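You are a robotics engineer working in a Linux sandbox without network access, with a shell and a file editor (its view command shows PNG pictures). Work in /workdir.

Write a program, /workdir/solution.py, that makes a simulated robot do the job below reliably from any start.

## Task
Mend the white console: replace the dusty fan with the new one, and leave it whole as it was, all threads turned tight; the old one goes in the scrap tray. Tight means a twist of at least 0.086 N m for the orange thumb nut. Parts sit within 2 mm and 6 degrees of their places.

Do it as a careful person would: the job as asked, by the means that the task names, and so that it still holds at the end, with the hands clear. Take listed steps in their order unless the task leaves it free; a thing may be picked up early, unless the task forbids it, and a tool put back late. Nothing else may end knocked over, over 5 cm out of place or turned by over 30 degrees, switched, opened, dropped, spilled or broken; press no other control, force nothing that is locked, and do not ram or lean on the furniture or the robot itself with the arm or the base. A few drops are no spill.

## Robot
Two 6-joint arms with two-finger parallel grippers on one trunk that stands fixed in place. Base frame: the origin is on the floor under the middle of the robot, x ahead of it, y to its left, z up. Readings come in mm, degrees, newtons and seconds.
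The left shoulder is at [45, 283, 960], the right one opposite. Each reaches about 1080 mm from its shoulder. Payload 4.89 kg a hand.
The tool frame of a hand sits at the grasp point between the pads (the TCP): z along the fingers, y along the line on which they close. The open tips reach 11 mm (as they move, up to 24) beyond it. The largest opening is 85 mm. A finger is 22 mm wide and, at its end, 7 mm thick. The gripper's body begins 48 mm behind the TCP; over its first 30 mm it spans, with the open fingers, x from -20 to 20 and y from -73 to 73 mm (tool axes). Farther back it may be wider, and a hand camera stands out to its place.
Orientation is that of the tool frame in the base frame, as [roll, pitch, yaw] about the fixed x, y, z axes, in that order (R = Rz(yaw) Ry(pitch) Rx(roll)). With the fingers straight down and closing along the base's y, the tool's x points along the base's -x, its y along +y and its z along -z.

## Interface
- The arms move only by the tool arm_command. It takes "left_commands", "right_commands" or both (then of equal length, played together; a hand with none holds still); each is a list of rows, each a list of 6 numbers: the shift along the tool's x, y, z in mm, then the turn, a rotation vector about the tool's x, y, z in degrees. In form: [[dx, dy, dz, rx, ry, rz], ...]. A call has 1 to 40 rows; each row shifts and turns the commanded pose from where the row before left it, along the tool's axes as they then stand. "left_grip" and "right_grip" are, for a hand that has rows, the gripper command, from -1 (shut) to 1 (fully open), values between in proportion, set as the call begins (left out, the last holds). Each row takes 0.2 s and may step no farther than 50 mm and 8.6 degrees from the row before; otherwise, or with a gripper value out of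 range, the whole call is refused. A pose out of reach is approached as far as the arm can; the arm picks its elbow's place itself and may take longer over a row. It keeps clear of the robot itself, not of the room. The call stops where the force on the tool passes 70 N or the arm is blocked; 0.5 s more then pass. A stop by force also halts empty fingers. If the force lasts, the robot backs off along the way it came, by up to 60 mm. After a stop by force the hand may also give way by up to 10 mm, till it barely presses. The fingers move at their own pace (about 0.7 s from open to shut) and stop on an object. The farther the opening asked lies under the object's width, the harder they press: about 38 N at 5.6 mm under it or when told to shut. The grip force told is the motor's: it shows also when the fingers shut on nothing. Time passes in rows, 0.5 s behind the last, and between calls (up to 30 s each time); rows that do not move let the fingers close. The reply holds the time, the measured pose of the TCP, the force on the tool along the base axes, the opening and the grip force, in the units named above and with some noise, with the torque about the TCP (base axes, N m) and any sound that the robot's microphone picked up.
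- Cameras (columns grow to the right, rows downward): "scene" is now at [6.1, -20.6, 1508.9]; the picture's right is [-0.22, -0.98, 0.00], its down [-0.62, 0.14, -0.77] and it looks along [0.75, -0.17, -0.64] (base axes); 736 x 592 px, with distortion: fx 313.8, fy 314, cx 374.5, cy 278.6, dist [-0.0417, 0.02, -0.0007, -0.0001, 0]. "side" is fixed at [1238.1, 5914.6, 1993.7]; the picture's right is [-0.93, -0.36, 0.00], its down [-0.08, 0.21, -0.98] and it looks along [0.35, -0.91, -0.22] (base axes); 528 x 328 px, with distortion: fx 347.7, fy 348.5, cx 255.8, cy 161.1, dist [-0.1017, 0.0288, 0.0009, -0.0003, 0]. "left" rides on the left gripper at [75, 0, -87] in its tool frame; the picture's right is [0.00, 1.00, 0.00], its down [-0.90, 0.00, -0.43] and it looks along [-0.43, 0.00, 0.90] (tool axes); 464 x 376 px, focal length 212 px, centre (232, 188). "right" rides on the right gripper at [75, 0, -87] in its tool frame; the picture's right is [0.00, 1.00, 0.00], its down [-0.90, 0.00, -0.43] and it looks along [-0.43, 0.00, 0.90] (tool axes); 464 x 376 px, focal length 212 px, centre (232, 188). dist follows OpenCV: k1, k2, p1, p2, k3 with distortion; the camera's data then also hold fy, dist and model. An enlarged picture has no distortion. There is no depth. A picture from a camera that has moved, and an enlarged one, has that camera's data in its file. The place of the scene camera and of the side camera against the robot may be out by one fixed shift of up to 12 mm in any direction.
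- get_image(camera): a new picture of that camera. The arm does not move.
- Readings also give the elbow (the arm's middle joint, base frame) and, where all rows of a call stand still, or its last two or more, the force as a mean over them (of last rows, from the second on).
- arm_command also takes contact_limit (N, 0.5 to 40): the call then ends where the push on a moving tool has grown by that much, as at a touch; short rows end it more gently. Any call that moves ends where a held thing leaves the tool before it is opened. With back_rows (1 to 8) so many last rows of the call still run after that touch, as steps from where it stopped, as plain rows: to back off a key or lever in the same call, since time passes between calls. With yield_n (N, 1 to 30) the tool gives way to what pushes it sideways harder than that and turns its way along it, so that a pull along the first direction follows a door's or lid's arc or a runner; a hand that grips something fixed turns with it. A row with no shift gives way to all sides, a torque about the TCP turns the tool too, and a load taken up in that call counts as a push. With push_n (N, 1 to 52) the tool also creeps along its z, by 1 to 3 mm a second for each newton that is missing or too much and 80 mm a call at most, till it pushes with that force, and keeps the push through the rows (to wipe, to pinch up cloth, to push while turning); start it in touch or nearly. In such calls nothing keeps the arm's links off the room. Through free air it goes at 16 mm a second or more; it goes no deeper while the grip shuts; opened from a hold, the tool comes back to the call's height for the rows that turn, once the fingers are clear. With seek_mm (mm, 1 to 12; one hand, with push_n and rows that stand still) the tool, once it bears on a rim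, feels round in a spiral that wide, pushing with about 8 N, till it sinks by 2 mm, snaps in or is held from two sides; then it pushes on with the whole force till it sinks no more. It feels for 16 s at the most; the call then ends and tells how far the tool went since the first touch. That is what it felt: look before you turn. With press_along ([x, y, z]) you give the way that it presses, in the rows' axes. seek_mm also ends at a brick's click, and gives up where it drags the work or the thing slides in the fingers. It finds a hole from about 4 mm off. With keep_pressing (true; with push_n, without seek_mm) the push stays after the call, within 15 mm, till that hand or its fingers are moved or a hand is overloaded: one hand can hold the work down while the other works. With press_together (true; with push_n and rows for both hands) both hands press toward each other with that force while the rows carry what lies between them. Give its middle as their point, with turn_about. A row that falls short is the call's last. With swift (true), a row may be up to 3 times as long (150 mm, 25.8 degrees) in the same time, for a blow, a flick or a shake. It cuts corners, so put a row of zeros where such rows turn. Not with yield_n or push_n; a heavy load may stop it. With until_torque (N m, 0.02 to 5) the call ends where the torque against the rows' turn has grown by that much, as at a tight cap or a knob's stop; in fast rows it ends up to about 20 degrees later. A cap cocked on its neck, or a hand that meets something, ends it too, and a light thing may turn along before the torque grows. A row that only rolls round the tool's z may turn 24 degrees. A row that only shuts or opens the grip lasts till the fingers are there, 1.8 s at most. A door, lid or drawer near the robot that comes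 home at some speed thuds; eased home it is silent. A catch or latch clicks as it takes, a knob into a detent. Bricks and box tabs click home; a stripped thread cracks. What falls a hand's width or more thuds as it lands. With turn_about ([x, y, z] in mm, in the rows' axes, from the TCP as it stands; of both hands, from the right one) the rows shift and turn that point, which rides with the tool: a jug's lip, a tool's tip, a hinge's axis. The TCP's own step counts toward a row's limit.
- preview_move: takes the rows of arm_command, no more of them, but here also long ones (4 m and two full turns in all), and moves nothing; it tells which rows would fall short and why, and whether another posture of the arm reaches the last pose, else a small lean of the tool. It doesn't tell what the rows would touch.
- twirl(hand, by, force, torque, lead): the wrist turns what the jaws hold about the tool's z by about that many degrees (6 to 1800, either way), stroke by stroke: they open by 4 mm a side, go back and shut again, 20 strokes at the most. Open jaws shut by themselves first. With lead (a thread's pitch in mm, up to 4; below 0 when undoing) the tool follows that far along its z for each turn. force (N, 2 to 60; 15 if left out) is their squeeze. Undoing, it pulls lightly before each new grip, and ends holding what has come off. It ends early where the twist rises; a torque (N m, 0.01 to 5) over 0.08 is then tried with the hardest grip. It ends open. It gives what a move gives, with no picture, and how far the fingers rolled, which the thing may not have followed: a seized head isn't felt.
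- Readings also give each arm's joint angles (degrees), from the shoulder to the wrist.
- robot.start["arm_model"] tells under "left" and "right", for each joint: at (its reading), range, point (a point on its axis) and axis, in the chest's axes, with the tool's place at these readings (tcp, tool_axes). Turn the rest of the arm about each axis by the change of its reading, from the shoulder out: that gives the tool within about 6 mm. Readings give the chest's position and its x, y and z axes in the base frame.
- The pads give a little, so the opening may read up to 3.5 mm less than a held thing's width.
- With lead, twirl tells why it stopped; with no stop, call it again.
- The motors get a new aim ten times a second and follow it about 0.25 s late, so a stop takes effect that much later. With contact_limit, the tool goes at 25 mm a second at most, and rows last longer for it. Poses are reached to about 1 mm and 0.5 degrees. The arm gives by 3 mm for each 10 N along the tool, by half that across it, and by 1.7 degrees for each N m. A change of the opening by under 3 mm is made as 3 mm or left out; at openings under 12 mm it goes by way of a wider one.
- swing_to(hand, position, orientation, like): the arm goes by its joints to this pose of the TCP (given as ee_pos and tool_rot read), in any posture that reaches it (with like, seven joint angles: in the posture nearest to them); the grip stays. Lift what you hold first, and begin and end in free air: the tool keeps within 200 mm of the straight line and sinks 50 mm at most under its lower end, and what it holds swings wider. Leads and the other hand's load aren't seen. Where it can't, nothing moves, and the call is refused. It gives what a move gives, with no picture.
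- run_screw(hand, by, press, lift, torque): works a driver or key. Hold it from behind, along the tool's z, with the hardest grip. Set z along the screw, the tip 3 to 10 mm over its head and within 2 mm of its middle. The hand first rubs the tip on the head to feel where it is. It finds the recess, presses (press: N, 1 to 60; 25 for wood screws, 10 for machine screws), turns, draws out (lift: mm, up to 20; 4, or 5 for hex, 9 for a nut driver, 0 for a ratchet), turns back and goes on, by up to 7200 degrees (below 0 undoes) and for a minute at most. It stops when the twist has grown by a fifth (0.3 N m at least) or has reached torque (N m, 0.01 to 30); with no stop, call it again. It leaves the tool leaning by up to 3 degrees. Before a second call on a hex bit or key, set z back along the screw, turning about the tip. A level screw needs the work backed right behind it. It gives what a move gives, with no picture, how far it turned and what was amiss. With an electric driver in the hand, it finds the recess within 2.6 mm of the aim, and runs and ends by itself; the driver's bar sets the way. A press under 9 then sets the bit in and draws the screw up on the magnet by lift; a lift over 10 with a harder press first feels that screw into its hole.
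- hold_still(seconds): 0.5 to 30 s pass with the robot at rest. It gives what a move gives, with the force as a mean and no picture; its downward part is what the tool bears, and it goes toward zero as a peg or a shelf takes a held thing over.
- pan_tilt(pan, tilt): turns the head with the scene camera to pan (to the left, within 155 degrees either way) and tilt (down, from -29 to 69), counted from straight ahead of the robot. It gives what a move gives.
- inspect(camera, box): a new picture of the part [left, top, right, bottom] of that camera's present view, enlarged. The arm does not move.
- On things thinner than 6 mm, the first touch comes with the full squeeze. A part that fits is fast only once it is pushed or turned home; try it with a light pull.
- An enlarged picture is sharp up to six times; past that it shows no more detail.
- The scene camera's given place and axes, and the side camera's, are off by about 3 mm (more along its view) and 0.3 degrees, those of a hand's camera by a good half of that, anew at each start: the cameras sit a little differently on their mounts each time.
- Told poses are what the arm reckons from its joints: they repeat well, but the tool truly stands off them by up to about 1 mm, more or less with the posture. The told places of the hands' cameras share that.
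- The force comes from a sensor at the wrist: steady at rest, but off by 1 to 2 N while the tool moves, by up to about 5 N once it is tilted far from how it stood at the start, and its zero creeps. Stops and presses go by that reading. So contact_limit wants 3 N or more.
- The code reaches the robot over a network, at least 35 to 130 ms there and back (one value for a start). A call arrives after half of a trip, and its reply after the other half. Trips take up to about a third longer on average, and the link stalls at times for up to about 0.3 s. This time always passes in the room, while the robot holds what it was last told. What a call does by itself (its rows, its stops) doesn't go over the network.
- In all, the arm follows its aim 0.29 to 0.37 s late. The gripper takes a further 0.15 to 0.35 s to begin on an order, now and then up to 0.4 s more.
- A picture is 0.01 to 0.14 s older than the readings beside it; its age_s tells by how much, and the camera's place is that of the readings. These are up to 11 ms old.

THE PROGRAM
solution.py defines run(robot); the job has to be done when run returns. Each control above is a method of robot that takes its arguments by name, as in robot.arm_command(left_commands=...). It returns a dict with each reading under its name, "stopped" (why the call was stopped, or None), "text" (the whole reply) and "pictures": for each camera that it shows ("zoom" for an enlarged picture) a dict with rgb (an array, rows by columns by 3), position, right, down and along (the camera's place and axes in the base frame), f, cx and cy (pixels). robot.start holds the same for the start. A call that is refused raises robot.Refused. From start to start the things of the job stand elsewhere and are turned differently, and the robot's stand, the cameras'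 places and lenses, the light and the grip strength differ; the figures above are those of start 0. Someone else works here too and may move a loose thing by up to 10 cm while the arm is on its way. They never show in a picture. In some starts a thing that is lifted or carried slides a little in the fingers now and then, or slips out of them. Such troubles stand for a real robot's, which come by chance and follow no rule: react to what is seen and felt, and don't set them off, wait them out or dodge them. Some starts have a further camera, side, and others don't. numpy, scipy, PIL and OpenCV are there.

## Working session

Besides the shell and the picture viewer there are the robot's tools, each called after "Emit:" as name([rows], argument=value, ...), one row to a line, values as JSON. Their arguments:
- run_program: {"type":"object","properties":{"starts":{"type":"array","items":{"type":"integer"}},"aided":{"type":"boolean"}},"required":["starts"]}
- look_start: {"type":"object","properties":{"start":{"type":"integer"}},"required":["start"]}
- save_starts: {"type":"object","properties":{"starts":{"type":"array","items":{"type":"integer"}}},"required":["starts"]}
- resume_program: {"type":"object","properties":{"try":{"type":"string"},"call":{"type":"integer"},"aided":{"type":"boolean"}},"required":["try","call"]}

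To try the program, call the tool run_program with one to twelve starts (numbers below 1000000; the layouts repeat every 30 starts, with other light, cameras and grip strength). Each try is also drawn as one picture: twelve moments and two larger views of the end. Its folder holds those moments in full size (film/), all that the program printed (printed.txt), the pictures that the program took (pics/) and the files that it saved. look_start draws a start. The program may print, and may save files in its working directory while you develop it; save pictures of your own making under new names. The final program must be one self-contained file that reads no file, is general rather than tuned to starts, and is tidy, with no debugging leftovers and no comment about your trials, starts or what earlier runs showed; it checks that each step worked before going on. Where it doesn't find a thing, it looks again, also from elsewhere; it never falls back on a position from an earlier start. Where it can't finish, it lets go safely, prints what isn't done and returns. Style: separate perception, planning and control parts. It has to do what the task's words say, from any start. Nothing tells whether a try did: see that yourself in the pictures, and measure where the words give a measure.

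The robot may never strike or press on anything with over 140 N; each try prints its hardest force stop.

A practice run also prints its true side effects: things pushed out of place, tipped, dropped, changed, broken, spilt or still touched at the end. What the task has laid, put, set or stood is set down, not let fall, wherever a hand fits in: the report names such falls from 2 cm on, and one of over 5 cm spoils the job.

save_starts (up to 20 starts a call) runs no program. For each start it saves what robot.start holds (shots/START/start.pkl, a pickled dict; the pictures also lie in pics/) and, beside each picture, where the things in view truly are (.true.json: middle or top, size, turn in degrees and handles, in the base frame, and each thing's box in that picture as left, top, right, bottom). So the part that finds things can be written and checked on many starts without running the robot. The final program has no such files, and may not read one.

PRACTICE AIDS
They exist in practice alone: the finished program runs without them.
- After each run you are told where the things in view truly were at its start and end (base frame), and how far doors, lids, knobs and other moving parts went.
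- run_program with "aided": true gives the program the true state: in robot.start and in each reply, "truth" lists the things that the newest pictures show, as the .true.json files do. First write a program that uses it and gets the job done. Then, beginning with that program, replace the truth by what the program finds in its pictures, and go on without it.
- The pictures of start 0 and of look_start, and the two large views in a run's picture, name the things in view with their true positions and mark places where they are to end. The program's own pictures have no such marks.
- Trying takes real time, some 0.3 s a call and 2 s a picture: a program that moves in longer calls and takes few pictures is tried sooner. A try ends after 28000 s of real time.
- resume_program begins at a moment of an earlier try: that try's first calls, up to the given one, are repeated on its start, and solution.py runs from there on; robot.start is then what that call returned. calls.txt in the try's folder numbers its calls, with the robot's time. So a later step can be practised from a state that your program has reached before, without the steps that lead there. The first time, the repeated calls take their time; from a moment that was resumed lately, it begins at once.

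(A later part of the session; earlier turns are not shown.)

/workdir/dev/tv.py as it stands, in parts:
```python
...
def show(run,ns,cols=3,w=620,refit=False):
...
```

```bash
cd /workdir && cat src/60_job.py; cat dev/debug.py; cat dev/lg; cat dev/tv.py
```

```text
# ======================================================================================================
# The job
# ======================================================================================================

USUAL_TOP = 818.0           # about the height of the console's top on a work bench: where the search begins
REST = (400.0, 640.0, 1150.0)   # where the left hand waits
TIGHT = 0.13                # N m; the job asks for 0.086 at least
STROKE = 2 * WRIST_STOP
ATTEMPTS = 5
HELD = np.array([10, 0.3, 3.0, 0.3, 2.0, 0.4])      # the slack of a thing between the pads
HELD_ROUND = np.array([10, 0.3, 0.5, 0.3, 0.5, 10])
TILTED = np.array([10, 10, 8.0, 15.0, 15.0, 10])


class Job:
    def __init__(self, robot):
        self.robot = robot
        self.arm = Arm(robot, "right")
        self.console = None
        self.ground = Ground()
        self.spots = {}
        blades = circle((0, 0), 12, 12)
        self.hatch = Part("hatch", HATCH, is_grey, box((0, 0), (60, 60), 6), raised(pose(), HATCH_SEAT), 6)
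        self.filter = Part("dust filter", FILTER, is_grey, box((0, 0), (40, 40), 6), raised(pose(), FILTER_SEAT), 12)
        self.guard = Part("guard", GUARD, is_grey, circle((0, 0), 4, 10), raised(pose(), GUARD_SEAT), 10)
        self.old_fan = Part("dusty fan", FAN, is_brown, blades, raised(pose(), FAN_SEAT), 25)
        self.new_fan = Part("new fan", FAN, is_blue, blades, raised(pose(), FAN_SEAT), 25)
        self.nuts = [Part(f"{which} nut", NUT, is_orange, circle((0, 0), 5, 10), rim=8) for which in ("first", "second")]
        self.tray = Part("scrap tray", TRAY, is_red, box((0, 0), (45, 40), TRAY_FLOOR))
        self.parts = [self.hatch, self.filter, *self.nuts, self.guard, self.old_fan, self.new_fan, self.tray]
        for part in (self.hatch, self.filter, *self.nuts, self.guard, self.old_fan):
            part.seated = True

    def steps(self):
        """The job as a list of what is to be done, the method that does it, and that method's arguments."""
        stack = [self.hatch, self.filter, *self.nuts, self.guard]
        return [("find the console", self.find_console), ("look over the bench", self.survey),
                *[(f"take out the {part.name}", self.lay_aside, part) for part in stack],
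                ("put the dusty fan in the scrap tray", self.scrap, self.old_fan),
                *[(f"fit the {part.name}", self.put_back, part) for part in [self.new_fan, *stack[::-1]]],
                ("check the work", self.check)]

    def attempt(self, method, *arguments):
        for _ in range(ATTEMPTS):
            try:
                return method(*arguments)
            except Mishap as mishap:
                reason = str(mishap)
                print(f"Trying again: {reason}.")
        raise Unfinished(reason)

    # ---- Getting about

    @property
    def top(self):
        return self.console[2, 3]

    def travel(self, target, opening=None):
        self.arm.travel(target, self.top + TRAVEL, opening)

    def hover(self, place, height=TRAVEL):
        """Brings the open hand over a place, as near as it reaches."""
        tool = self.arm.reach.drawn_in(at_height(levelled(place), self.top + height) @ DOWN)
        self.travel(tool, None if self.arm.load else WIDE_OPEN)

    def things(self, but=None):
        """The kinds and places of the console and of what lies about it."""
        return [(CONSOLE, self.console)] + [(part.kind, part.place) for part in self.parts if part is not but
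                                            and part is not self.arm.load and not part.seated and part.place is not None]

    def obstacles(self, but=None):
        return np.vstack([outline(kind, place) for kind, place in self.things(but)])

    # ---- Finding the console

    def console_guesses(self):
        """Places that look like the console, in the first pictures and then in new ones from elsewhere."""
        plane = pose((550, -150, USUAL_TOP))
        pictures = self.robot.start["pictures"]
        other = Arm(self.robot, "left")
        views = [View(pictures["scene"]), self.arm.view_of(pictures["right"]), other.view_of(pictures["left"])]
        other.travel(pose(REST) @ DOWN, REST[2])
        for bearing in (0, 45, -45, 20):
            guesses = sorted((spot_console(view, plane, 650) for view in views), key=lambda guess: -guess[0])
            yield from (place for likeness, place in guesses if likeness > 0.35)
            station = at_height(pose(self.arm.reach.foot, bearing) @ pose((550, 0, 0)), USUAL_TOP + 220)
            self.arm.travel(station @ DOWN, station[2, 3], WIDE_OPEN)
            views = [self.arm.look(), View(self.robot.get_image(camera="scene")["pictures"]["scene"])]

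    def find_console(self):
        for guess in self.console_guesses():
            outward = self.arm.reach.outward(guess)
            self.console = turned_near(guess, np.degrees(np.arctan2(outward[1], outward[0])) - 90, 180)
            self.hover(self.console @ pose((-80, 0, 0)), OVERVIEW)
            view = self.arm.look()
            likeness, place = max((spot_console(view, raised(self.console, height), 60, 2.5)
                                   for height in range(-36, 37, 12)), key=lambda guess: guess[0])
            if likeness > 0.4:
                self.console = turned_near(place, yaw_of(self.console), 180)
                self.arm.balance = white_balance(view, self.console)
                if self.measure_console():
                    return
        raise Unfinished("the console is not to be seen")

    def measure_console(self):
        """Finds the console's exact pose and the camera's error, by a touch and by pictures from two sides."""
        self.hover(self.console, TRAVEL + 25)
        self.arm.travel(self.console @ pose((-95, 0, TRAVEL)) @ DOWN, self.top + TRAVEL + 25, 14)
        if not self.arm.feel_down_to(self.top):
            return False
        self.console = at_height(self.console, self.arm.tool[2, 3] - tip_reach(self.arm.width))
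        views, places = [], []
        for turn in (180, 0):
            self.hover(self.console @ pose(yaw=turn), TRAVEL + 12)
            views.append(self.arm.look())
            guesses = [raised(self.console, height) for height in (-4, -2, 0, 2, 4)]
            found = locate(views[-1], CLOSED_CONSOLE, guesses, 12, 4, FREE, count=2)[0]
            if found.merit < CLOSED_CONSOLE.good:
                return False
            places.append(found.place)
        self.arm.camera_error, self.console = calibrate(views, places, self.top)
        return True

    def sight_console(self, view):
        """Follows the console in the little play that its cradle leaves it."""
        found = locate(view, CONSOLE, [self.console], 2, 1, LYING, count=1)[0]
        if found.merit >= CONSOLE.good:
            self.console = found.place

    # ---- Finding the other things

    def levels(self, part):
        """The heights, from the console's top, on which a loose part may lie."""
        return (BOARD_TOP,) if part is self.tray else (BOARD_TOP, BENCH_TOP, 0.0)

    def stations(self):
        return [self.console @ pose((x, y, 0)) for x, y in ((-130, 0), (-390, -50), (260, 0), (-260, 90), (0, -120))]

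    def spot(self, view, part):
        """The likely places of a part in a picture taken from high up."""
        below = at_height(pose(view.camera[:3, 3] + 90 * view.camera[:3, 2], yaw_of(self.console)), self.top)
        fits = locate(view, part.kind, [raised(below, level) for level in self.levels(part)], 260, 180, FREE)
        return [f.place for f in fits if f.merit > part.kind.good - 0.2 and part.has_colour(view, f.place)]

    def survey(self):
        """Finds the new fan, the tray, and spots for the parts that are to come out."""
        stack = [self.hatch, self.filter, self.guard, *self.nuts]
        wanted = [part for part in stack if part.seated or part is self.arm.load]
        self.ground = Ground()
        for station in self.stations():
            self.hover(station, OVERVIEW)
            view = self.arm.look()
            self.ground.add(view, self.console)
            for part in (self.new_fan, self.tray):
                if part.place is None:
                    part.place = next(iter(self.spot(view, part)), None)
            spots = parking_plan(self.ground, self.console, self.arm.reach, [part.kind for part in wanted], self.things())
            if spots and self.new_fan.place is not None and self.tray.place is not None:
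                self.spots.update(zip(wanted, spots))
                return
        raise Unfinished("the new fan, the scrap tray or room for the parts is not to be seen")

    def examine(self, part, guess):
        """The exact place of a loose part that lies about at a guess, or None."""
        kind = part.kind
        guess = best_grasp(kind, guess, yaw_of(self.console), self.obstacles(part))
        self.hover(pose(guess[:3, 3], yaw_of(self.console)) if part is self.tray else guess)
        view = self.arm.look(carry(guess, kind.corners + 14 * np.sign(kind.corners * [1, 1, 0])))
        found = part.best_of(view, locate(view, kind, [guess], 10, 8, FREE))
        if found is None or tilt_of(found.place) > 3:
            middle = at_height(levelled(guess), self.top + (BOARD_TOP + BENCH_TOP) / 2 + 4)
            tilts = [middle @ twist(np.r_[0, 0, 0, 15 * np.cos(way), 15 * np.sin(way), 0])
                     for way in np.arange(8) * np.pi / 4]
            found = part.best_of(view, locate(view, kind, [guess, middle, *tilts], 14, 12, TILTED, count=2))
        return None if found is None else found.place

    def guesses(self, part):
        """Where a loose part may be: where it last was, and then where it shows from high up."""
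        yield part.place
        for station in [pose(part.place[:3, 3], yaw_of(self.console)), *self.stations()]:
            self.hover(station, OVERVIEW)
            yield from self.spot(self.arm.look(), part)[:2]

    def find(self, part):
        for guess in self.guesses(part):
            place = self.examine(part, turned_near(guess, yaw_of(part.place), part.kind.period))
            if place is not None:
                part.place = place
                return
        raise Unfinished(f"the {part.name} is not to be seen")

    def sight_in_console(self, part):
        """The pose of a part that lies about in its seat, or None."""
        self.hover(self.console)
        view = self.arm.look()
        self.sight_console(view)
        if part.kind is NUT and part.seat is None:
            self.assign_studs(view)
        seat = self.console @ part.seat
        if part.kind.radius < 50:
            view = self.arm.look(carry(seat, part.kind.corners * [1.3, 1.3, 1]))
        found = part.best_of(view, locate(view, part.kind, [seat], 3, 4, LYING if part.kind is NUT else FREE))
        return None if found is None else found.place

    def assign_studs(self, view):
        seats = [pose((x, y, NUT_SEAT)) for x, y in product((-STUD_PITCH, STUD_PITCH), repeat=2)]
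        seats = [seat for seat in seats if self.nuts[0].has_colour(view, self.console @ seat)]
        if len(seats) != len(self.nuts):
            raise Mishap("the two thumb nuts are not to be seen")
        for nut, seat in zip(self.nuts, seats):
            nut.seat = seat

    # ---- Taking and laying down

    def take(self, part):
        """Gets a part into the fingers and lifts it clear, wherever it is."""
        if self.arm.load is part:
            return
        if not part.seated:
            self.find(part)
            part.place = best_grasp(part.kind, part.place, yaw_of(self.console), self.obstacles(part))
        else:
            seen = self.sight_in_console(part)
            if seen is None:
                raise Mishap(f"the {part.name} is not to be seen in the console")
            part.place = self.console @ part.seat
            part.place[:2, 3] = seen[:2, 3]
        if part.seated and part.kind is NUT:
            self.unscrew(part)
        else:
            self.close_on(part)
        if self.arm.feel(-(part.rim + 2 if part.seated else 4), limit=12):
            self.arm.release()
            raise Mishap(f"the {part.name} is stuck")
        part.seated = False
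        self.arm.move(self.arm.reach.drawn_in(at_height(self.arm.tool, self.top + TRAVEL), 4))

    def reach_round(self, part, grasp):
        """Brings the open fingers down on both sides of a part."""
        above = raised(grasp, part.kind.height - part.kind.grip_floor + 4)
        self.travel(above, opening_for(part.kind))
        self.arm.settle(above, 0.3 if part.seated or part.kind is NUT else 0.8)
        if self.arm.feel_down_to(grasp[2, 3], limit=6) and self.arm.tool[2, 3] > grasp[2, 3] + 2.5:
            raise Mishap(f"something is in the way of the fingers at the {part.name}")

    def close_on(self, part):
        grasp = self.arm.reach.leaned(part.place @ grasp_of(part.kind), part.place[:3, 3])
        if grasp is None:
            raise Unfinished(f"the {part.name} is out of reach")
        self.reach_round(part, grasp)
        self.arm.grip(part)

    def measure_held(self, view=None):
        """Finds how the part sits in the fingers, and tells how far that is from what was thought."""
        part = self.arm.load
        guess = self.arm.tool @ self.arm.held
        if view is None or part.kind.radius < 50:
            view = self.arm.look(carry(guess, part.kind.corners + 5 * np.sign(part.kind.corners * [1, 1, 0])))
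        view, guess = view.behind(), view.tool @ self.arm.held
        found = part.best_of(view, locate(view, part.kind, [guess], 2, 3, HELD_ROUND if part.kind.round_grip else HELD))
        if found is None:
            found = part.best_of(view, locate(view, part.kind, [raised(guess, -drop) for drop in (0, 3, 6)], 10, 15, FREE))
        if found is None:
            raise Mishap(f"the {part.name} is not to be made out in the fingers")
        self.arm.held = inverse(view.tool) @ found.place

    def set_down(self, tool):
        """Lowers the held part until it stands, about where the tool has this pose, and lets go of it."""
        part = self.arm.load
        self.travel(raised(tool, 30))
        touched = self.arm.feel_down_to(tool[2, 3] - 5)
        if not touched or self.arm.tool[2, 3] > tool[2, 3] + 9:
            return False
        part.place = at_height(levelled(self.arm.tool @ self.arm.held), (tool @ self.arm.held)[2, 3])
        self.arm.release(6 if part is self.old_fan else 11)
        self.arm.move(self.arm.reach.drawn_in(raised(self.arm.tool, 30), 2))
        return True

    def lay_aside(self, part):
        self.take(part)
        if not self.set_down(self.spots[part] @ inverse(self.arm.held)):
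            self.survey()
            raise Mishap(f"the spot for the {part.name} is not free")

    def scrap(self, part):
        self.take(part)
        self.find(self.tray)
        tool = pose_in_tray(levelled(self.tray.place), self.arm.held, self.arm.reach, yaw_of(self.console), self.obstacles())
        if tool is None:
            raise Unfinished("the scrap tray is out of reach")
        if not self.set_down(tool):
            raise Mishap("the dusty fan did not come to lie on the tray's floor")

    # ---- Fitting

    def lower_into_seat(self, part, stop):
        """Lowers the held part until it lies within a little of stop mm over its seat."""
        self.travel(at_height(self.console @ part.seat @ inverse(self.arm.held), self.top + TRAVEL))
        view = self.arm.look()
        self.measure_held(view)
        self.sight_console(view)
        seat = self.console @ part.seat
        if part.kind is NUT:
            self.arm.roll_to(-WRIST_STOP)
            seat = seat @ pose(yaw=yaw_of(self.arm.tool @ self.arm.held) - yaw_of(seat))
        for offset in spiral(0.6, 1):
            tool = seat @ pose(offset) @ inverse(self.arm.held)
            self.arm.move(raised(tool, part.rim + 2))
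            self.arm.settle(raised(tool, part.rim + 2))
            if self.arm.feel_down_to(tool[2, 3] + stop - 3) and self.arm.tool[2, 3] < tool[2, 3] + stop + 2:
                return
        raise Mishap(f"the {part.name} does not go into its seat")

    def put_back(self, part):
        self.take(part)
        if part.kind is NUT:
            self.lower_into_seat(part, 4)
            self.screw_on(part)
        else:
            self.lower_into_seat(part, 0)
            self.arm.feel(10, limit=20 if part is self.hatch else 8)
            self.arm.release()
        part.seated = True
        seen = self.sight_in_console(part)
        error = None if seen is None else untwist(inverse(self.console @ part.seat) @ seen)
        if error is None or np.hypot(*error[:2]) > 1.8 or error[2] > 2.2:
            raise Mishap(f"the {part.name} does not sit right")

    # ---- The thumb nuts

    def holds_fast(self, rest):
        """Tries the held nut with a light pull. rest is the force that the free hand reads."""
        self.arm.play([[0, 0, -2.5, 0, 0, 0], STILL, STILL, STILL])
        return rest - self.arm.lift > 3

    def unscrew(self, nut):
        """Ends with the nut off its thread and in the fingers."""
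        self.hover(nut.place)
        self.arm.roll_to(WRIST_STOP)
        self.reach_round(nut, pose(nut.place[:3, 3], yaw_of(self.arm.tool @ DOWN)) @ grasp_of(NUT))
        rest, rise = self.arm.lift, THREAD_PITCH * STROKE / 360
        start = (nut.place @ grasp_of(NUT))[2, 3]
        for stroke in range(14):
            self.arm.play([STILL, *roll_rows(-STROKE, -rise)], opening=0)
            if self.arm.width < NUT.grip_width - 3.5:
                raise Mishap(f"the fingers did not get hold of the {nut.name}")
            if not self.holds_fast(rest):
                self.arm.load, self.arm.held = nut, inverse(grasp_of(NUT))
                return
            too_high = self.arm.tool[2, 3] + 1.6 - (start + (stroke + 1) * rise)
            self.arm.play([STILL, *roll_rows(STROKE, too_high)], opening=NUT.grip_width + 8)
        raise Unfinished(f"the {nut.name} does not come off")

    def screw_on(self, nut):
        """Turns the nut that rests on its stud down until it is tight, and lets go of it."""
        fall = THREAD_PITCH * STROKE / 360
        start, end = self.arm.tool[2, 3], (self.console @ nut.seat @ grasp_of(NUT))[2, 3]
        self.arm.play([[0, 0, 1, 0, 0, 0]])
        for stroke in range(12):
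            ran_free = self.arm.play([STILL, *roll_rows(WRIST_STOP - self.arm.wrist, fall)], opening=0, until_torque=0.06)
            self.arm.load = None
            too_high = self.arm.tool[2, 3] - max(min(start, end + 4) - (stroke + 1) * fall, end)
            self.arm.play([STILL, *roll_rows(-WRIST_STOP - self.arm.wrist, too_high)], opening=NUT.grip_width + 8)
            if not ran_free and self.tighten():
                return
        raise Mishap(f"the {nut.name} does not get tight")

    def tighten(self):
        """Turns the nut slowly, and tells whether the twist rose to what is wanted."""
        self.arm.play([STILL] * 3, opening=0)
        tight = not self.arm.play(roll_rows(90, step=4), until_torque=TIGHT)
        self.arm.play([STILL], opening=NUT.grip_width + 8)
        return tight

    # ---- The end

    def check(self):
        self.find(self.old_fan)
        self.find(self.tray)
        if (np.abs((inverse(self.tray.place) @ self.old_fan.place)[:2, 3]) > 30).any():
            self.scrap(self.old_fan)

    def stand_clear(self):
        self.hover(self.console @ pose((-130, 0, 0)), OVERVIEW)


def run(robot):
    job = Job(robot)
    steps = job.steps()
    for index, (_, *step) in enumerate(steps):
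        try:
            job.attempt(*step)
        except (Unfinished, robot.Refused) as trouble:
            print(f"Stopped: {trouble}. Not done: {'; '.join(name for name, *_ in steps[index:])}.")
            break
    job.stand_clear()


# ---- development only
import pickle as _pk, os as _os, traceback as _tb, time as _time
_log = open("log.txt", "w", buffering=1); _n = [0]; _t = [0]; _calls = [0]
np.set_printoptions(precision=2, suppress=True, linewidth=200)
def _S(T): return '%s y%.2f t%.2f' % (T[:3, 3], yaw_of(T), tilt_of(T))
_J = [None]; _seen = set()
def _C(T):
    j = _J[0]
    return _S(T if j is None or j.console is None else inverse(j.console) @ T)
def L(*a): print(*a, file=_log)
class _Robot:
    def __init__(s, r): s.r = r; s.start = r.start; s.Refused = r.Refused
    def __getattr__(s, n):
        f = getattr(s.r, n)
        def call(**k):
            rep = f(**k); _calls[0] += 1
            if 't' in rep: _t[0] = rep['t']
            if 'right_ee_pos' in rep:
                rows = k.get('right_commands', [])
                T = pose(rep['right_ee_pos'], axes=Rotation.from_euler('xyz', rep['right_tool_rot'], degrees=True).as_matrix())
                extra = [l for l in rep['text'].split('\n') if not l.startswith(('t:', 'left_', 'right_', 'chest', 'head pan', 'stopped in row', 'left joints', 'right joints'))]
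                L('  #%d t%.0f %s n%d %s' % (_calls[0], rep['t'], '' if n == 'arm_command' else n, len(rows), {a[-6:]: round(b, 2) for a, b in k.items() if not isinstance(b, (list, str))}),
                  _C(T @ DOWN), 'j%.0f' % rep['right_joint angles'][-1], 'F', rep['right_contact_force'], 'Tz', rep['right_ft_torque'][2], 'w', rep['right_width'], rep['right_finger_force'], (rep['stopped'] or '').replace('(right hand): ','').replace('the force on the tool changed by as much as was asked','touch').split('; the commanded')[0][:150], *extra)
            for x in rep.get('truth') or []:
                if 'centre' in x and any(w in x['name'] for w in ('fan', 'nut', 'guard', 'filter', 'tray', 'white')):
                    key = (x['name'], tuple(x['centre']), x.get('yaw'), x.get('tilt'))
                    if key not in _seen:
                        _seen.add(key); j = _J[0]
                        T = pose((*x['centre'][:2], x['foot_top_z'][0]), x.get('yaw') or 0)
                        L('      TRUE', x['name'], _C(T), 'tilt', x.get('tilt'), {a: b for a, b in x.items() if a not in ('name', 'centre', 'yaw', 'tilt', 'foot_top_z', 'size', 'box')})
            return rep
        return call
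_look = Arm.look
def look(self, points=None):
    v = _look(self, points); _n[0] += 1; v.n = _n[0]
    j = _J[0]
    _pk.dump(dict(v.__dict__, rgb=np.clip(v.rgb, 0, 255).astype(np.uint8), console=j.console, held=self.held, load=self.load and self.load.name), open('v%03d.pkl' % v.n, 'wb'))
    L('  #%d view %d%s' % (_calls[0], v.n, '' if points is None else ' zoom'))
    return v
Arm.look = look
_locate = locate
_names = {id(globals()[n]): n for n in 'HATCH FILTER GUARD FAN NUT TRAY CONSOLE CLOSED_CONSOLE'.split()}
def locate(view, kind, guesses, *a, **k):
    t = _time.process_time(); fs = _locate(view, kind, guesses, *a, **k)
    _pk.dump((getattr(view, 'n', 0), _names[id(kind)], guesses, a, k, [(f.place, f.quality, f.seen) for f in fs], view.screens), open('fits.pkl', 'ab'))
    L('    fit v%d %s' % (getattr(view, 'n', 0), _names[id(kind)]), _C(fs[0].place), 'vs guess', untwist(inverse(guesses[0]) @ fs[0].place), 'q', [round(f.merit, 2) for f in fs[:4]], 'seen %.2f' % fs[0].seen, '%.1fs' % (_time.process_time() - t))
    return fs
def _trace(name):
    f = getattr(Job, name)
    def g(self, *a, **k):
        L('%s %s t%.0f #%d' % (name, ' '.join(x.name for x in a if isinstance(x, Part)), _t[0], _calls[0]))
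        try: r = f(self, *a, **k)
        except (Mishap, Unfinished) as e:
            L('!!', name, type(e).__name__, e); raise
        if name == 'measure_console': L('   console', _S(self.console), 'cam', untwist(self.arm.camera_error), 'bal', self.arm.balance)
        if name == 'survey': L('   ', [(p.name, _C(s)) for p, s in self.spots.items()], _C(self.tray.place), _C(self.new_fan.place))
        if name in ('measure_held', 'close_on'): L('    held', untwist(grasp_of(self.arm.load.kind) @ self.arm.held))
        return r
    setattr(Job, name, g)
for _name in 'find_console measure_console survey find take close_on measure_held set_down lay_aside scrap lower_into_seat put_back unscrew screw_on tighten check'.split():
    if hasattr(Job, _name): _trace(_name)
_init = Job.__init__
def _i(self, robot): _J[0] = self; _init(self, robot)
Job.__init__ = _i
_run = run
def run(robot):
    try: _run(_Robot(robot))
    except Exception: _tb.print_exc(); _tb.print_exc(file=_log)
    print('time', _t[0], 'calls', _calls[0], 'views', _n[0])
#!/bin/sh
# lg RUN [pattern-from] [n]: key lines of a log
sed -e "s/ right joints allow[^]]*\]//; s/ left joints allow[^]]*\]//" /workdir/runs/$1*/log.txt | grep -v "TRUE\|view [0-9]" | grep -v "^  #" | cut -c1-${2:-190}
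import sys,time,glob,pickle; sys.path.insert(0,'dev')
exec(''.join(open(f).read() for f in sorted(glob.glob('src/[0-9]*.py'))))
from geo import pk,truth; from mont import mont
np.set_printoptions(precision=2,suppress=True,linewidth=170)
def V(tag,d='g18',corr=np.eye(4)):
    p=pk(tag,d); return View(p,camera_pose(p)@corr,pose(p['tcp'],axes=p['R']),p['w'])
def overlay(v,kind,place,k=2):
    im=cv2.resize(np.clip(255*(v.rgb[:,:,::-1]/255)**.8,0,255).astype(np.uint8),None,fx=k,fy=k,interpolation=cv2.INTER_CUBIC)
    pts,px,ac,w=match_edges(v,kind,place,0.5); pr=v.project(carry(place,pts))
    for a,b,n,ww in zip(pr,px,ac,w):
        good=ww>0 and abs((a-b)@n)<max(.7,.25*v.pixels_per_mm(place[:3,3]))
        cv2.circle(im,tuple(((a+.5)*k*16-8).astype(int)),20,(0,255,0) if good else (0,0,255),-1,cv2.LINE_AA,4)
    return im
def S(T): return '%s yaw %.2f tilt %.2f'%(T[:3,3],yaw_of(T),tilt_of(T))
def start_views(s):
    st=pickle.load(open(f'shots/{s}/start.pkl','rb')); out={}
    for n,p in st['pictures'].items():
        tool=None
        if n in('left','right'): tool=pose(st[n+'_ee_pos'],axes=Rotation.from_euler('xyz',st[n+'_tool_rot'],degrees=True).as_matrix())
        out[n]=View(p,None,tool,85)
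    return st,out
def RV(run,n):
    d=pickle.load(open(glob.glob(f'runs/{run}*/v{n:03d}.pkl')[0],'rb')); v=View.__new__(View); v.__dict__.update(d); v.rgb=d['rgb'].astype(np.float32); return v
def FITS(run):
    f=open(glob.glob(f'runs/{run}*/fits.pkl')[0],'rb'); out=[]
    while True:
        try: out.append(pickle.load(f))
        except EOFError: return out
def show(run,ns,cols=3,w=620,refit=False):
    F=FITS(run); ims=[];L=[]
    for n in ns:
        v=RV(run,n); fs=[f for f in F if f[0]==n]
        if not fs: ims.append(np.clip(255*(v.rgb[:,:,::-1]/255)**.8,0,255).astype(np.uint8)); L.append(str(n)); continue
        _,name,gs,a,k,res,scr=fs[-1]; kind=globals()[name]; v.screens=scr; place=res[0][0]; q=res[0][1]
        if refit: f=locate(v,kind,gs,*a,**k)[0]; place,q=f.place,f.quality
        ims.append(overlay(v,kind,place)); L.append('%d %s %.2f'%(n,name,q))
    mont(ims,cols,w,'dev/t.png',L)
```

```bash
cd /workdir && ls runs; ls runs/017*; ls runs/017*/film | head -20; dev/lg 017 170 | tail -90
```

```text
003_start21
004_start0
005_start0
006_start0
007_start0
008_start0
009_start0
010_start0
011_start12
011_start18
012_start18
013_start0
014_start0
015_start0
016_start0
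017_start1
calls.txt
film
film.png
fits.pkl
log.txt
pics
printed.txt
solution.py
v001.pkl
v002.pkl
v003.pkl
v004.pkl
v005.pkl
v006.pkl
v007.pkl
v008.pkl
v009.pkl
v010.pkl
v011.pkl
v012.pkl
v013.pkl
v014.pkl
v015.pkl
v016.pkl
v017.pkl
v018.pkl
v019.pkl
v020.pkl
v021.pkl
v022.pkl
v023.pkl
v024.pkl
v025.pkl
v026.pkl
v027.pkl
v028.pkl
v029.pkl
v030.pkl
v031.pkl
v032.pkl
v033.pkl
v034.pkl
v035.pkl
v036.pkl
v037.pkl
v038.pkl
v039.pkl
v040.pkl
v041.pkl
v042.pkl
v043.pkl
00_0s.png
01_23s.png
02_42s.png
03_66s.png
04_90s.png
05_110s.png
06_151s.png
07_183s.png
08_231s.png
09_293s.png
10_344s.png
11_425s.png
    fit v19 TRAY [-216.59   95.44  -68.73] y-0.00 t0.25 vs guess [-0.89  1.05 -2.75 -0.84  0.06  0.03] q [0.96, 0.96, 0.96, 0.96] seen 0.53 0.3s
set_down  t319 #165
put_back new fan t326 #169
take new fan t326 #169
find new fan t326 #169
    fit v20 FAN [-283.57  -86.51  -67.88] y33.27 t0.17 vs guess [ 0.92 -0.12  0.27 -0.76 -1.18  0.37] q [0.97, 0.36, 0.21] seen 0.78 0.1s
close_on new fan t329 #172
    held [-0.31  0.   -0.22  0.04 -0.3  -0.04]
lower_into_seat new fan t337 #177
measure_held  t339 #179
    fit v22 FAN [ 0.38  0.31 29.07] y0.18 t0.17 vs guess [-0.05  0.13  0.51  0.01 -0.01  0.13] q [0.76] seen 0.75 0.0s
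    held [-0.37  0.13  0.29  0.04 -0.31  0.09]
    fit v21 CONSOLE [ 0.25 -0.33 -0.08] y0.01 t0.05 vs guess [ 0.25 -0.33 -0.08 -0.    0.05  0.01] q [0.97] seen 0.84 0.1s
    fit v23 CONSOLE [-0.16  0.28  0.1 ] y-0.01 t0.08 vs guess [-0.16  0.28  0.1  -0.   -0.08 -0.01] q [1.0] seen 0.96 0.1s
    fit v24 FAN [  0.46   0.14 -41.76] y-0.23 t0.02 vs guess [ 0.46  0.14  0.24  0.   -0.02 -0.23] q [0.91, 0.4, 0.23] seen 0.78 0.1s
put_back guard t365 #201
take guard t365 #201
find guard t365 #201
    fit v25 GUARD [-177.06  -74.9   -68.15] y-0.10 t0.38 vs guess [-0.33  0.07 -0.44  0.05 -0.43  0.02] q [0.82, 0.36, 0.32] seen 1.00 0.1s
close_on guard t367 #203
    held [ 0.02  0.   -0.31  0.05  0.17  0.19]
lower_into_seat guard t374 #208
!! lower_into_seat Mishap the guard slipped out of the fingers
!! put_back Mishap the guard slipped out of the fingers
put_back guard t375 #209
take guard t375 #209
find guard t375 #209
    fit v26 GUARD [-28.84 -11.63  50.15] y-1.12 t1.16 vs guess [-6.45 -2.47  0.52 -0.8  -0.8  -1.03] q [0.31, 0.3, 0.29] seen 1.00 0.1s
    fit v26 GUARD [-38.58   3.61 -62.22] y9.64 t13.84 vs guess [ -16.12   12.94 -111.84    9.63  -10.09   10.51] q [0.35, 0.32, 0.32, 0.31] seen 0.53 0.7s
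    fit v27 GUARD [-100.91  -47.68    1.67] y3.50 t2.72 vs guess [-42.46 -38.54  69.51   2.64   0.88   3.48] q [0.68, 0.42, 0.4, 0.38] seen 1.00 0.8s
    fit v28 GUARD [-101.05  -47.57    0.41] y3.51 t0.36 vs guess [-0.12  0.06 -1.27 -2.63 -1.21  0.04] q [0.7, 0.4, 0.32] seen 1.00 0.1s
close_on guard t381 #215
    held [-0.59  0.   -0.14 -0.06 -0.21 -0.1 ]
lower_into_seat guard t388 #220
measure_held  t389 #222
    fit v30 GUARD [-0.72  0.01 22.57] y0.57 t0.46 vs guess [-0.59  0.33  0.1   0.08  0.17  0.31] q [0.6] seen 0.58 0.0s
    held [-1.18  0.33 -0.05  0.01 -0.04  0.21]
    fit v29 CONSOLE [-0.47  0.35  0.04] y0.01 t0.00 vs guess [-0.47  0.35  0.04  0.    0.    0.01] q [0.99] seen 0.65 0.1s
    fit v31 CONSOLE [ 0.23 -0.38  0.02] y0.00 t0.01 vs guess [ 0.23 -0.38  0.02  0.   -0.01  0.  ] q [1.0] seen 0.96 0.1s
    fit v32 GUARD [  0.57  -0.42 -27.24] y-0.22 t0.52 vs guess [ 0.57 -0.42 -0.24 -0.02 -0.52 -0.22] q [0.78, 0.37, 0.33] seen 1.00 0.1s
put_back second nut t400 #233
take second nut t400 #233
find second nut t400 #233
    fit v33 NUT [-312.2    -2.48  -67.1 ] y0.01 t3.11 vs guess [-0.11  0.02  0.59  0.13 -3.17  0.01] q [0.9, 0.34, 0.13] seen 0.77 0.0s
    fit v33 NUT [-312.21   -2.49  -67.07] y0.54 t3.19 vs guess [-0.11  0.01  0.63  0.03 -3.25  0.54] q [0.92, 0.92, 0.91, 0.91] seen 0.77 0.2s
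close_on second nut t402 #235
    held [-0.09  0.    0.38 -0.1  -0.2  -0.09]
lower_into_seat second nut t414 #244
measure_held  t416 #246
    fit v35 NUT [26.   25.68 24.5 ] y1.65 t0.06 vs guess [ 0.18  0.36 -0.08  0.06 -0.06  1.58] q [0.41] seen 0.65 0.0s
    fit v35 NUT [30.42 25.41 19.79] y0.08 t6.14 vs guess [ 4.6   0.09 -4.78 -0.07 -6.21  0.01] q [0.8, 0.78, 0.78, 0.34] seen 0.67 0.1s
!! measure_held Mishap the second nut is not to be made out in the fingers
!! lower_into_seat Mishap the second nut is not to be made out in the fingers
!! put_back Mishap the second nut is not to be made out in the fingers
put_back second nut t416 #247
take second nut t416 #247
lower_into_seat second nut t416 #247
measure_held  t418 #249
    fit v37 NUT [24.52 25.81 24.26] y0.03 t0.07 vs guess [ 0.32  1.02 -0.02  0.03 -0.   -0.01] q [0.21, 0.19] seen 0.64 0.0s
    fit v37 NUT [28.83 24.89 19.41] y-0.19 t5.92 vs guess [ 4.63  0.09 -4.86  0.12 -5.98 -0.22] q [0.8, 0.79, 0.78, 0.36] seen 0.66 0.1s
!! measure_held Mishap the second nut is not to be made out in the fingers
!! lower_into_seat Mishap the second nut is not to be made out in the fingers
!! put_back Mishap the second nut is not to be made out in the fingers
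put_back second nut t418 #250
take second nut t418 #250
lower_into_seat second nut t418 #250
measure_held  t419 #252
    fit v39 NUT [25.66 25.22 24.53] y1.30 t0.07 vs guess [ 0.1   0.21 -0.06  0.05 -0.    1.25] q [0.5] seen 0.65 0.0s
    fit v39 NUT [30.26 25.16 19.69] y-0.16 t6.34 vs guess [ 4.7   0.15 -4.9   0.14 -6.4  -0.21] q [0.78, 0.78, 0.78, 0.31] seen 0.67 0.1s
!! measure_held Mishap the second nut is not to be made out in the fingers
!! lower_into_seat Mishap the second nut is not to be made out in the fingers
!! put_back Mishap the second nut is not to be made out in the fingers
put_back second nut t419 #253
take second nut t419 #253
lower_into_seat second nut t419 #253
measure_held  t420 #255
    fit v41 NUT [24.8  24.93 24.48] y-0.21 t0.07 vs guess [ 0.17  0.37 -0.1   0.06 -0.06 -0.28] q [0.44] seen 0.67 0.0s
    fit v41 NUT [29.18 24.64 19.88] y0.41 t6.22 vs guess [ 4.55  0.07 -4.7  -0.52 -6.26  0.3 ] q [0.8, 0.8, 0.8, 0.31] seen 0.67 0.1s
!! measure_held Mishap the second nut is not to be made out in the fingers
!! lower_into_seat Mishap the second nut is not to be made out in the fingers
!! put_back Mishap the second nut is not to be made out in the fingers
put_back second nut t420 #256
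take second nut t420 #256
lower_into_seat second nut t420 #256
measure_held  t422 #258
    fit v43 NUT [25.88 25.26 25.4 ] y-0.37 t0.07 vs guess [ 0.13  0.33 -0.08  0.06 -0.08 -0.41] q [0.45] seen 0.65 0.0s
    fit v43 NUT [30.33 25.01 20.7 ] y-0.01 t6.21 vs guess [ 4.59  0.08 -4.77 -0.31 -6.27 -0.06] q [0.84, 0.84, 0.84, 0.3] seen 0.67 0.1s
!! measure_held Mishap the second nut is not to be made out in the fingers
!! lower_into_seat Mishap the second nut is not to be made out in the fingers
!! put_back Mishap the second nut is not to be made out in the fingers
```

View /workdir/start0/pics/000_scene.png

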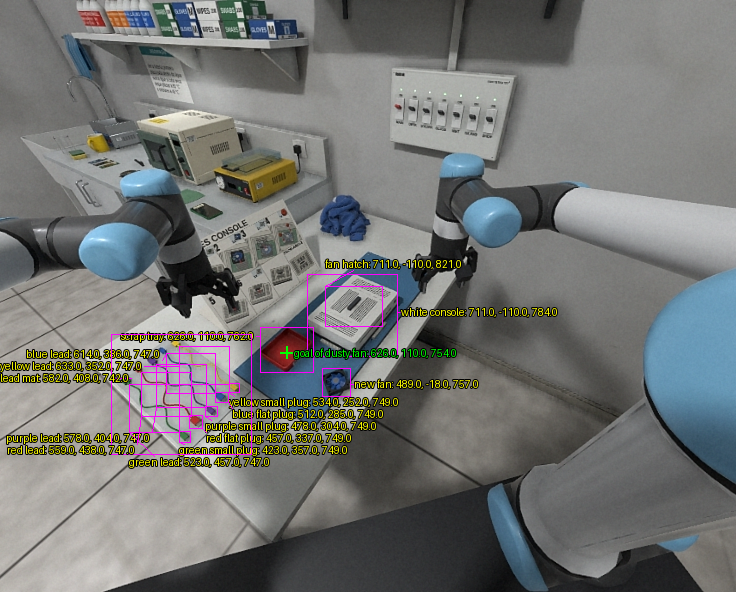

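```bash
cd /workdir && ls dev/g18 dev/g12 | head -80; cat > /tmp/a.py <<'E'
exec(open('dev/tv.py').read())
show('017',[33,34,35,37,39,43],cols=3,w=600)
E
python3 /tmp/a.py
```

```text
dev/g12:
z_closed0.pkl
z_closed0z.pkl
z_closed180.pkl
z_closed180z.pkl
z_closed270.pkl
z_closed90.pkl
z_filterheld.pkl
z_filterheldz.pkl
z_filterin.pkl
z_filterinz.pkl
z_filterparked.pkl
z_filterparkedz.pkl
z_hatchheld.pkl
z_hatchheldz.pkl
z_hatchparked.pkl
z_hatchparkedz.pkl
z_nutheld-1.pkl
z_nutopen-1.pkl
z_nuts.pkl
z_nutsz.pkl
z_over1.pkl
z_over2.pkl

dev/g18:
z_closed0.pkl
z_closed0z.pkl
z_closed180.pkl
z_closed180z.pkl
z_closed270.pkl
z_closed90.pkl
z_empty.pkl
z_empty90z.pkl
z_emptyz.pkl
z_fangripz.pkl
z_fanheld.pkl
z_fanheldz.pkl
z_fanin.pkl
z_fanintray.pkl
z_fanintrayz.pkl
z_faninz.pkl
z_fanovertray.pkl
z_filterheld.pkl
z_filterheldz.pkl
z_filterin.pkl
z_filterinz.pkl
z_filterparked.pkl
z_filterparkedz.pkl
z_guardheld.pkl
z_guardheldz.pkl
z_guardin.pkl
z_guardinz.pkl
z_guardparked.pkl
z_guardparkedf.pkl
z_hatchheld.pkl
z_hatchheldz.pkl
z_hatchparked.pkl
z_hatchparkedz.pkl
z_new800bz.pkl
z_new800z.pkl
z_new860.pkl
z_newheld.pkl
z_newheldz.pkl
z_nutheld-1.pkl
z_nutheld1.pkl
z_nutopen-1.pkl
z_nutopen1.pkl
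z_nutparked-1.pkl
z_nutparked1.pkl
z_nuts.pkl
z_nutsz.pkl
z_over1.pkl
z_over2.pkl
```

View /workdir/dev/t.png

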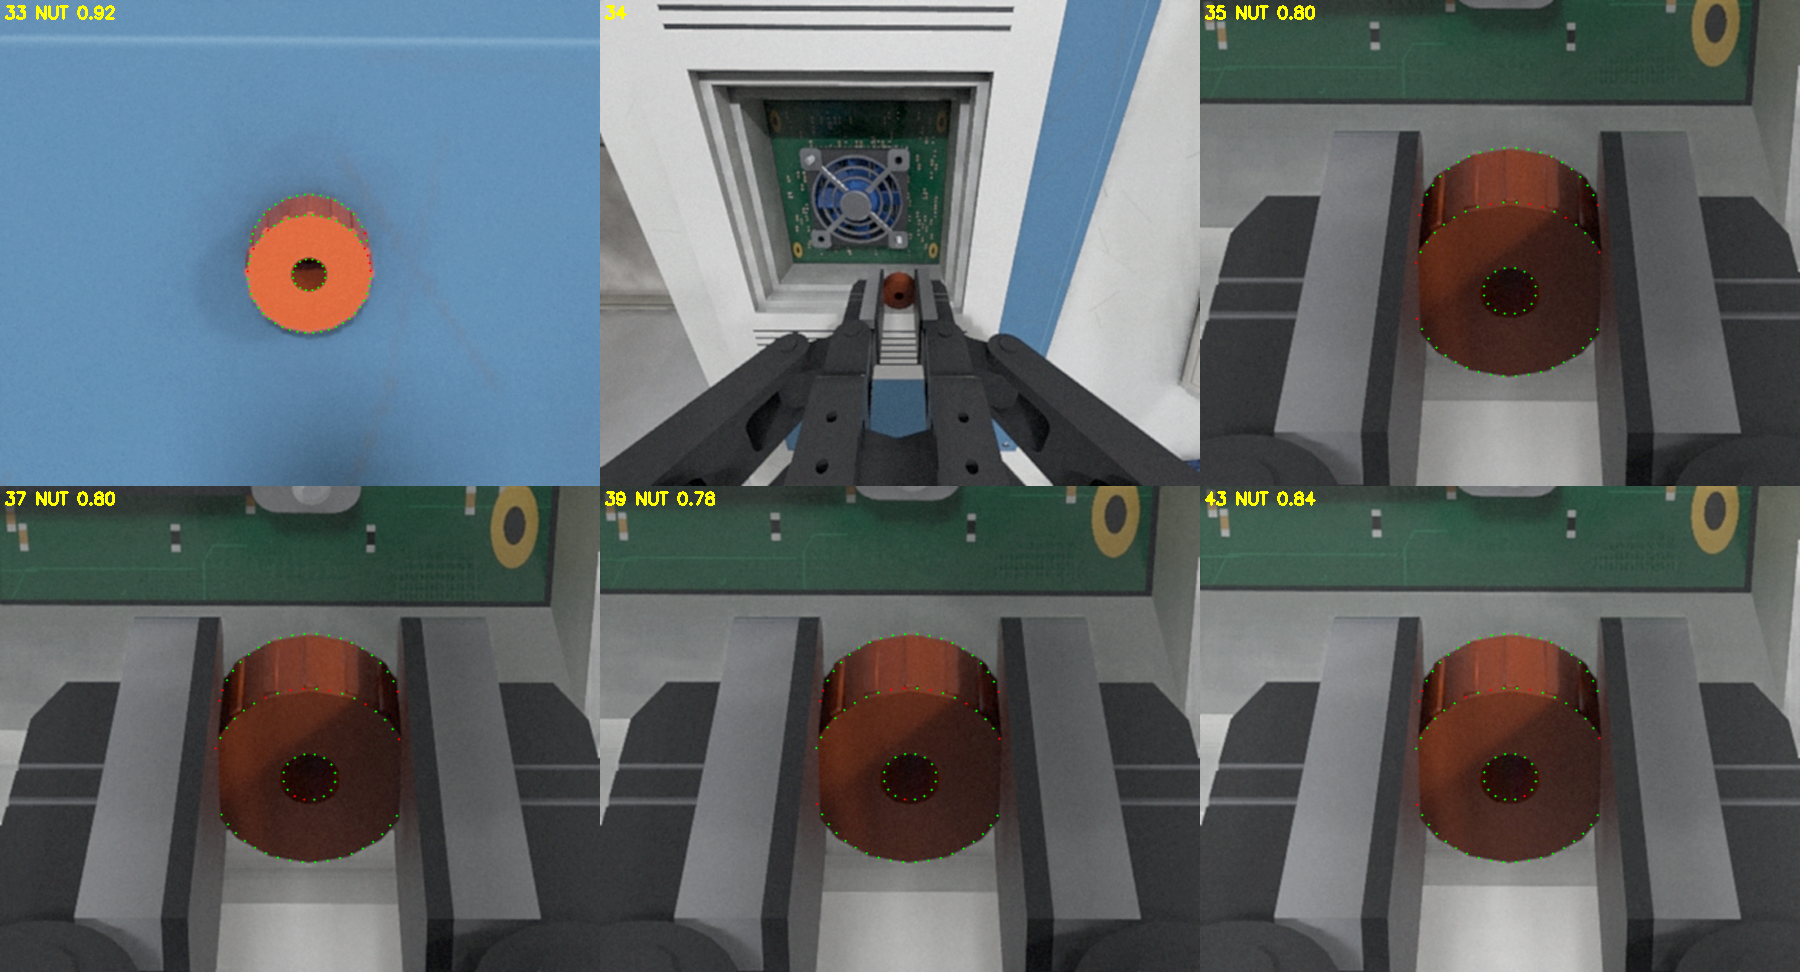

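```bash
cd /workdir && for r in 008 009 010; do echo "=== $r"; tail -n 45 runs/$r*/solution.py | cut -c1-200; done | tail -150
```

```text
=== 008
        if tag: print(tag,'t',r.get('t'),r[h+'_ee_pos'],'e',np.round(r[h+'_ee_pos']-s.p,1),r[h+'_tool_rot'],'F',r[h+'_contact_force'],'T',r[h+'_ft_torque'],'w',r[h+'_width'],r[h+'_finger_force'],(r['s
    def extra(s):
        return [l for l in s.r['text'].split('\n') if not l.startswith(('t:','left_','right_','chest','head pan','right joints','left joints','stopped in row'))]
    def fine(s,p,R,n=2,tag=''):
        for i in range(n): s.go(p,R,tail=1,tag=tag)
    def go(s,p=None,R=None,step=40,astep=8,width=None,tail=0,tag='',**kw):
        if p is not None or R is not None: s.sync()
        p=s.p if p is None else np.array(p,float); R=s.R if R is None else R
        rv=Rot.from_matrix(s.R.T@R).as_rotvec()
        n=max(1,int(np.ceil(np.linalg.norm(p-s.p)/step)),int(np.ceil(np.degrees(np.linalg.norm(rv))/astep)))
        rows=[];Rc=s.R
        for i in range(n):
            rows.append([*map(float,Rc.T@(p-s.p)/n),*map(float,np.degrees(rv)/n)]); Rc=Rc@Rot.from_rotvec(rv/n).as_matrix()
        rows+=[[0]*6]*tail
        a={s.hand+'_commands':rows}
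        if width is not None: a[s.hand+'_grip']=float(np.clip(width/42.5-1,-1,1))
        s.upd(s.robot.arm_command(**a,**kw)); s.p,s.R=p,R
        s.show(tag)
        if s.r['stopped']: s.sync()
        return s.r
    def pic(s):
        r=s.robot.get_image(camera=s.hand); 
        tr=r.get('truth')
        if tr:
            s.take(tr)
        return r
    def zoom(s,box): return s.robot.inspect(camera=s.hand,box=box)
def tr(a,*keys):
    for n,t in a.truth.items():
        if any(k in n for k in keys): print('   TRUE',n,t.get('centre'),t.get('yaw'),t.get('tilt'),t.get('foot_top_z'),{k:v for k,v in t.items() if k not in ('name','centre','yaw','tilt','foot_top_z',
class Fr:
    def __init__(s,c,yaw):
        s.c=np.array([c[0],c[1],0.]); s.yaw=yaw
        s.u=np.array([np.cos(np.radians(yaw)),np.sin(np.radians(yaw)),0]); s.v=np.array([-s.u[1],s.u[0],0])
    def __call__(s,U,V,z): return s.c+U*s.u+V*s.v+np.array([0,0,z])
def run(robot):
    a=Arm(robot,'right')
    P=Fr([711,-110],-45); R=down(-45)
    for i in range(5):
        a.upd(robot.twirl(hand='right',by=-720,force=30,lead=-0.7)); a.show('twirl'); a.pic(); tr(a,'nut0')
        if a.r['right_width']<18: break
    a.zoom([170,170,294,270])
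    a.sync()
    a.go(a.p+[0,0,15],step=3,tail=2,tag='lift')
    a.zoom([170,170,294,270]);a.pic(); tr(a,'nut')
=== 009
        s.show(tag)
        if s.r['stopped']: s.sync()
        return s.r
    def pic(s):
        r=s.robot.get_image(camera=s.hand); 
        tr=r.get('truth')
        if tr:
            s.take(tr)
        return r
    def zoom(s,box): return s.robot.inspect(camera=s.hand,box=box)
def tr(a,*keys):
    for n,t in a.truth.items():
        if any(k in n for k in keys): print('   TRUE',n,t.get('centre'),t.get('yaw'),t.get('tilt'),t.get('foot_top_z'),{k:v for k,v in t.items() if k not in ('name','centre','yaw','tilt','foot_top_z',
class Fr:
    def __init__(s,c,yaw):
        s.c=np.array([c[0],c[1],0.]); s.yaw=yaw
        s.u=np.array([np.cos(np.radians(yaw)),np.sin(np.radians(yaw)),0]); s.v=np.array([-s.u[1],s.u[0],0])
    def __call__(s,U,V,z): return s.c+U*s.u+V*s.v+np.array([0,0,z])
def allow(a): return a.r[a.hand+"_joint angles"][6]
def roll(a,deg,dz=0,width=None,tag='',per=24,tail=0,**kw):
    n=int(np.ceil(abs(deg)/per))
    k={a.hand+'_commands':[[0,0,dz/n,0,0,deg/n]]*n+[[0]*6]*tail}
    if width is not None: k[a.hand+'_grip']=float(np.clip(width/42.5-1,-1,1))
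    a.upd(a.robot.arm_command(**k,**kw)); a.sync(); a.show(tag)
def grip(a,width,tag=''):
    a.upd(a.robot.arm_command(**{a.hand+'_commands':[[0]*6],a.hand+'_grip':float(np.clip(width/42.5-1,-1,1))})); a.sync(); a.show(tag)
def run(robot):
    a=Arm(robot,'right')
    a.upd(robot.hold_still(seconds=0.5)); a.sync()
    print(allow(a),a.r.get("right joints allow a turn about the tool's z of"))
    a.go(a.p-[0,0,26],step=3,contact_limit=4,tag='down')
    a.pic(); tr(a,'nut0')
    roll(a,0.1,1.0,tag='press',tail=2)
    roll(a,-165-allow(a),0,tag='back'); print(allow(a))
    for i in range(3):
        roll(a,330,0.64,tag='fwd',until_torque=0.06); print(allow(a))
        if i==0: 
            a.pic(); tr(a,'nut0')
        grip(a,24,'open')
        roll(a,-165-allow(a),0,tag='back')
        grip(a,13,'close')
    a.pic(); tr(a,'nut0')
    for i in range(3):
        a.upd(robot.twirl(hand='right',by=1800,force=20,lead=0.7,torque=0.12)); a.show('twirl'); a.pic(); tr(a,'nut0')
        if a.r['stopped']: break
=== 010
            rows.append([*map(float,Rc.T@(p-s.p)/n),*map(float,np.degrees(rv)/n)]); Rc=Rc@Rot.from_rotvec(rv/n).as_matrix()
        rows+=[[0]*6]*tail
        a={s.hand+'_commands':rows}
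        if width is not None: a[s.hand+'_grip']=float(np.clip(width/42.5-1,-1,1))
        s.upd(s.robot.arm_command(**a,**kw)); s.p,s.R=p,R
        s.show(tag)
        if s.r['stopped']: s.sync()
        return s.r
    def pic(s):
        r=s.robot.get_image(camera=s.hand); 
        tr=r.get('truth')
        if tr:
            s.take(tr)
        return r
    def zoom(s,box): return s.robot.inspect(camera=s.hand,box=box)
def tr(a,*keys):
    for n,t in a.truth.items():
        if any(k in n for k in keys): print('   TRUE',n,t.get('centre'),t.get('yaw'),t.get('tilt'),t.get('foot_top_z'),{k:v for k,v in t.items() if k not in ('name','centre','yaw','tilt','foot_top_z',
class Fr:
    def __init__(s,c,yaw):
        s.c=np.array([c[0],c[1],0.]); s.yaw=yaw
        s.u=np.array([np.cos(np.radians(yaw)),np.sin(np.radians(yaw)),0]); s.v=np.array([-s.u[1],s.u[0],0])
    def __call__(s,U,V,z): return s.c+U*s.u+V*s.v+np.array([0,0,z])
def allow(a): return a.r[a.hand+"_joint angles"][6]
def roll(a,deg,dz=0,width=None,tag='',per=24,tail=0,**kw):
    n=int(np.ceil(abs(deg)/per))
    k={a.hand+'_commands':[[0,0,dz/n,0,0,deg/n]]*n+[[0]*6]*tail}
    if width is not None: k[a.hand+'_grip']=float(np.clip(width/42.5-1,-1,1))
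    a.upd(a.robot.arm_command(**k,**kw)); a.sync(); a.show(tag)
def grip(a,width,tag=''):
    a.upd(a.robot.arm_command(**{a.hand+'_commands':[[0]*6],a.hand+'_grip':float(np.clip(width/42.5-1,-1,1))})); a.sync(); a.show(tag)
def run(robot):
    a=Arm(robot,'right')
    a.upd(robot.hold_still(seconds=0.5)); a.sync()
    roll(a,-40-allow(a))
    grip(a,0,'grip')
    out=[]
    def rec(): out.append((round(allow(a)),a.r['right_ft_torque'][2])+tuple(a.extra()))
    for i in range(10):
        roll(a,-6,tail=2); rec()
    print(out); out.clear(); a.pic(); tr(a,'nut0')
    for i in range(30):
        roll(a,6,tail=2); rec()
        if a.extra(): break
    print(out); a.pic(); tr(a,'nut0','console')
```

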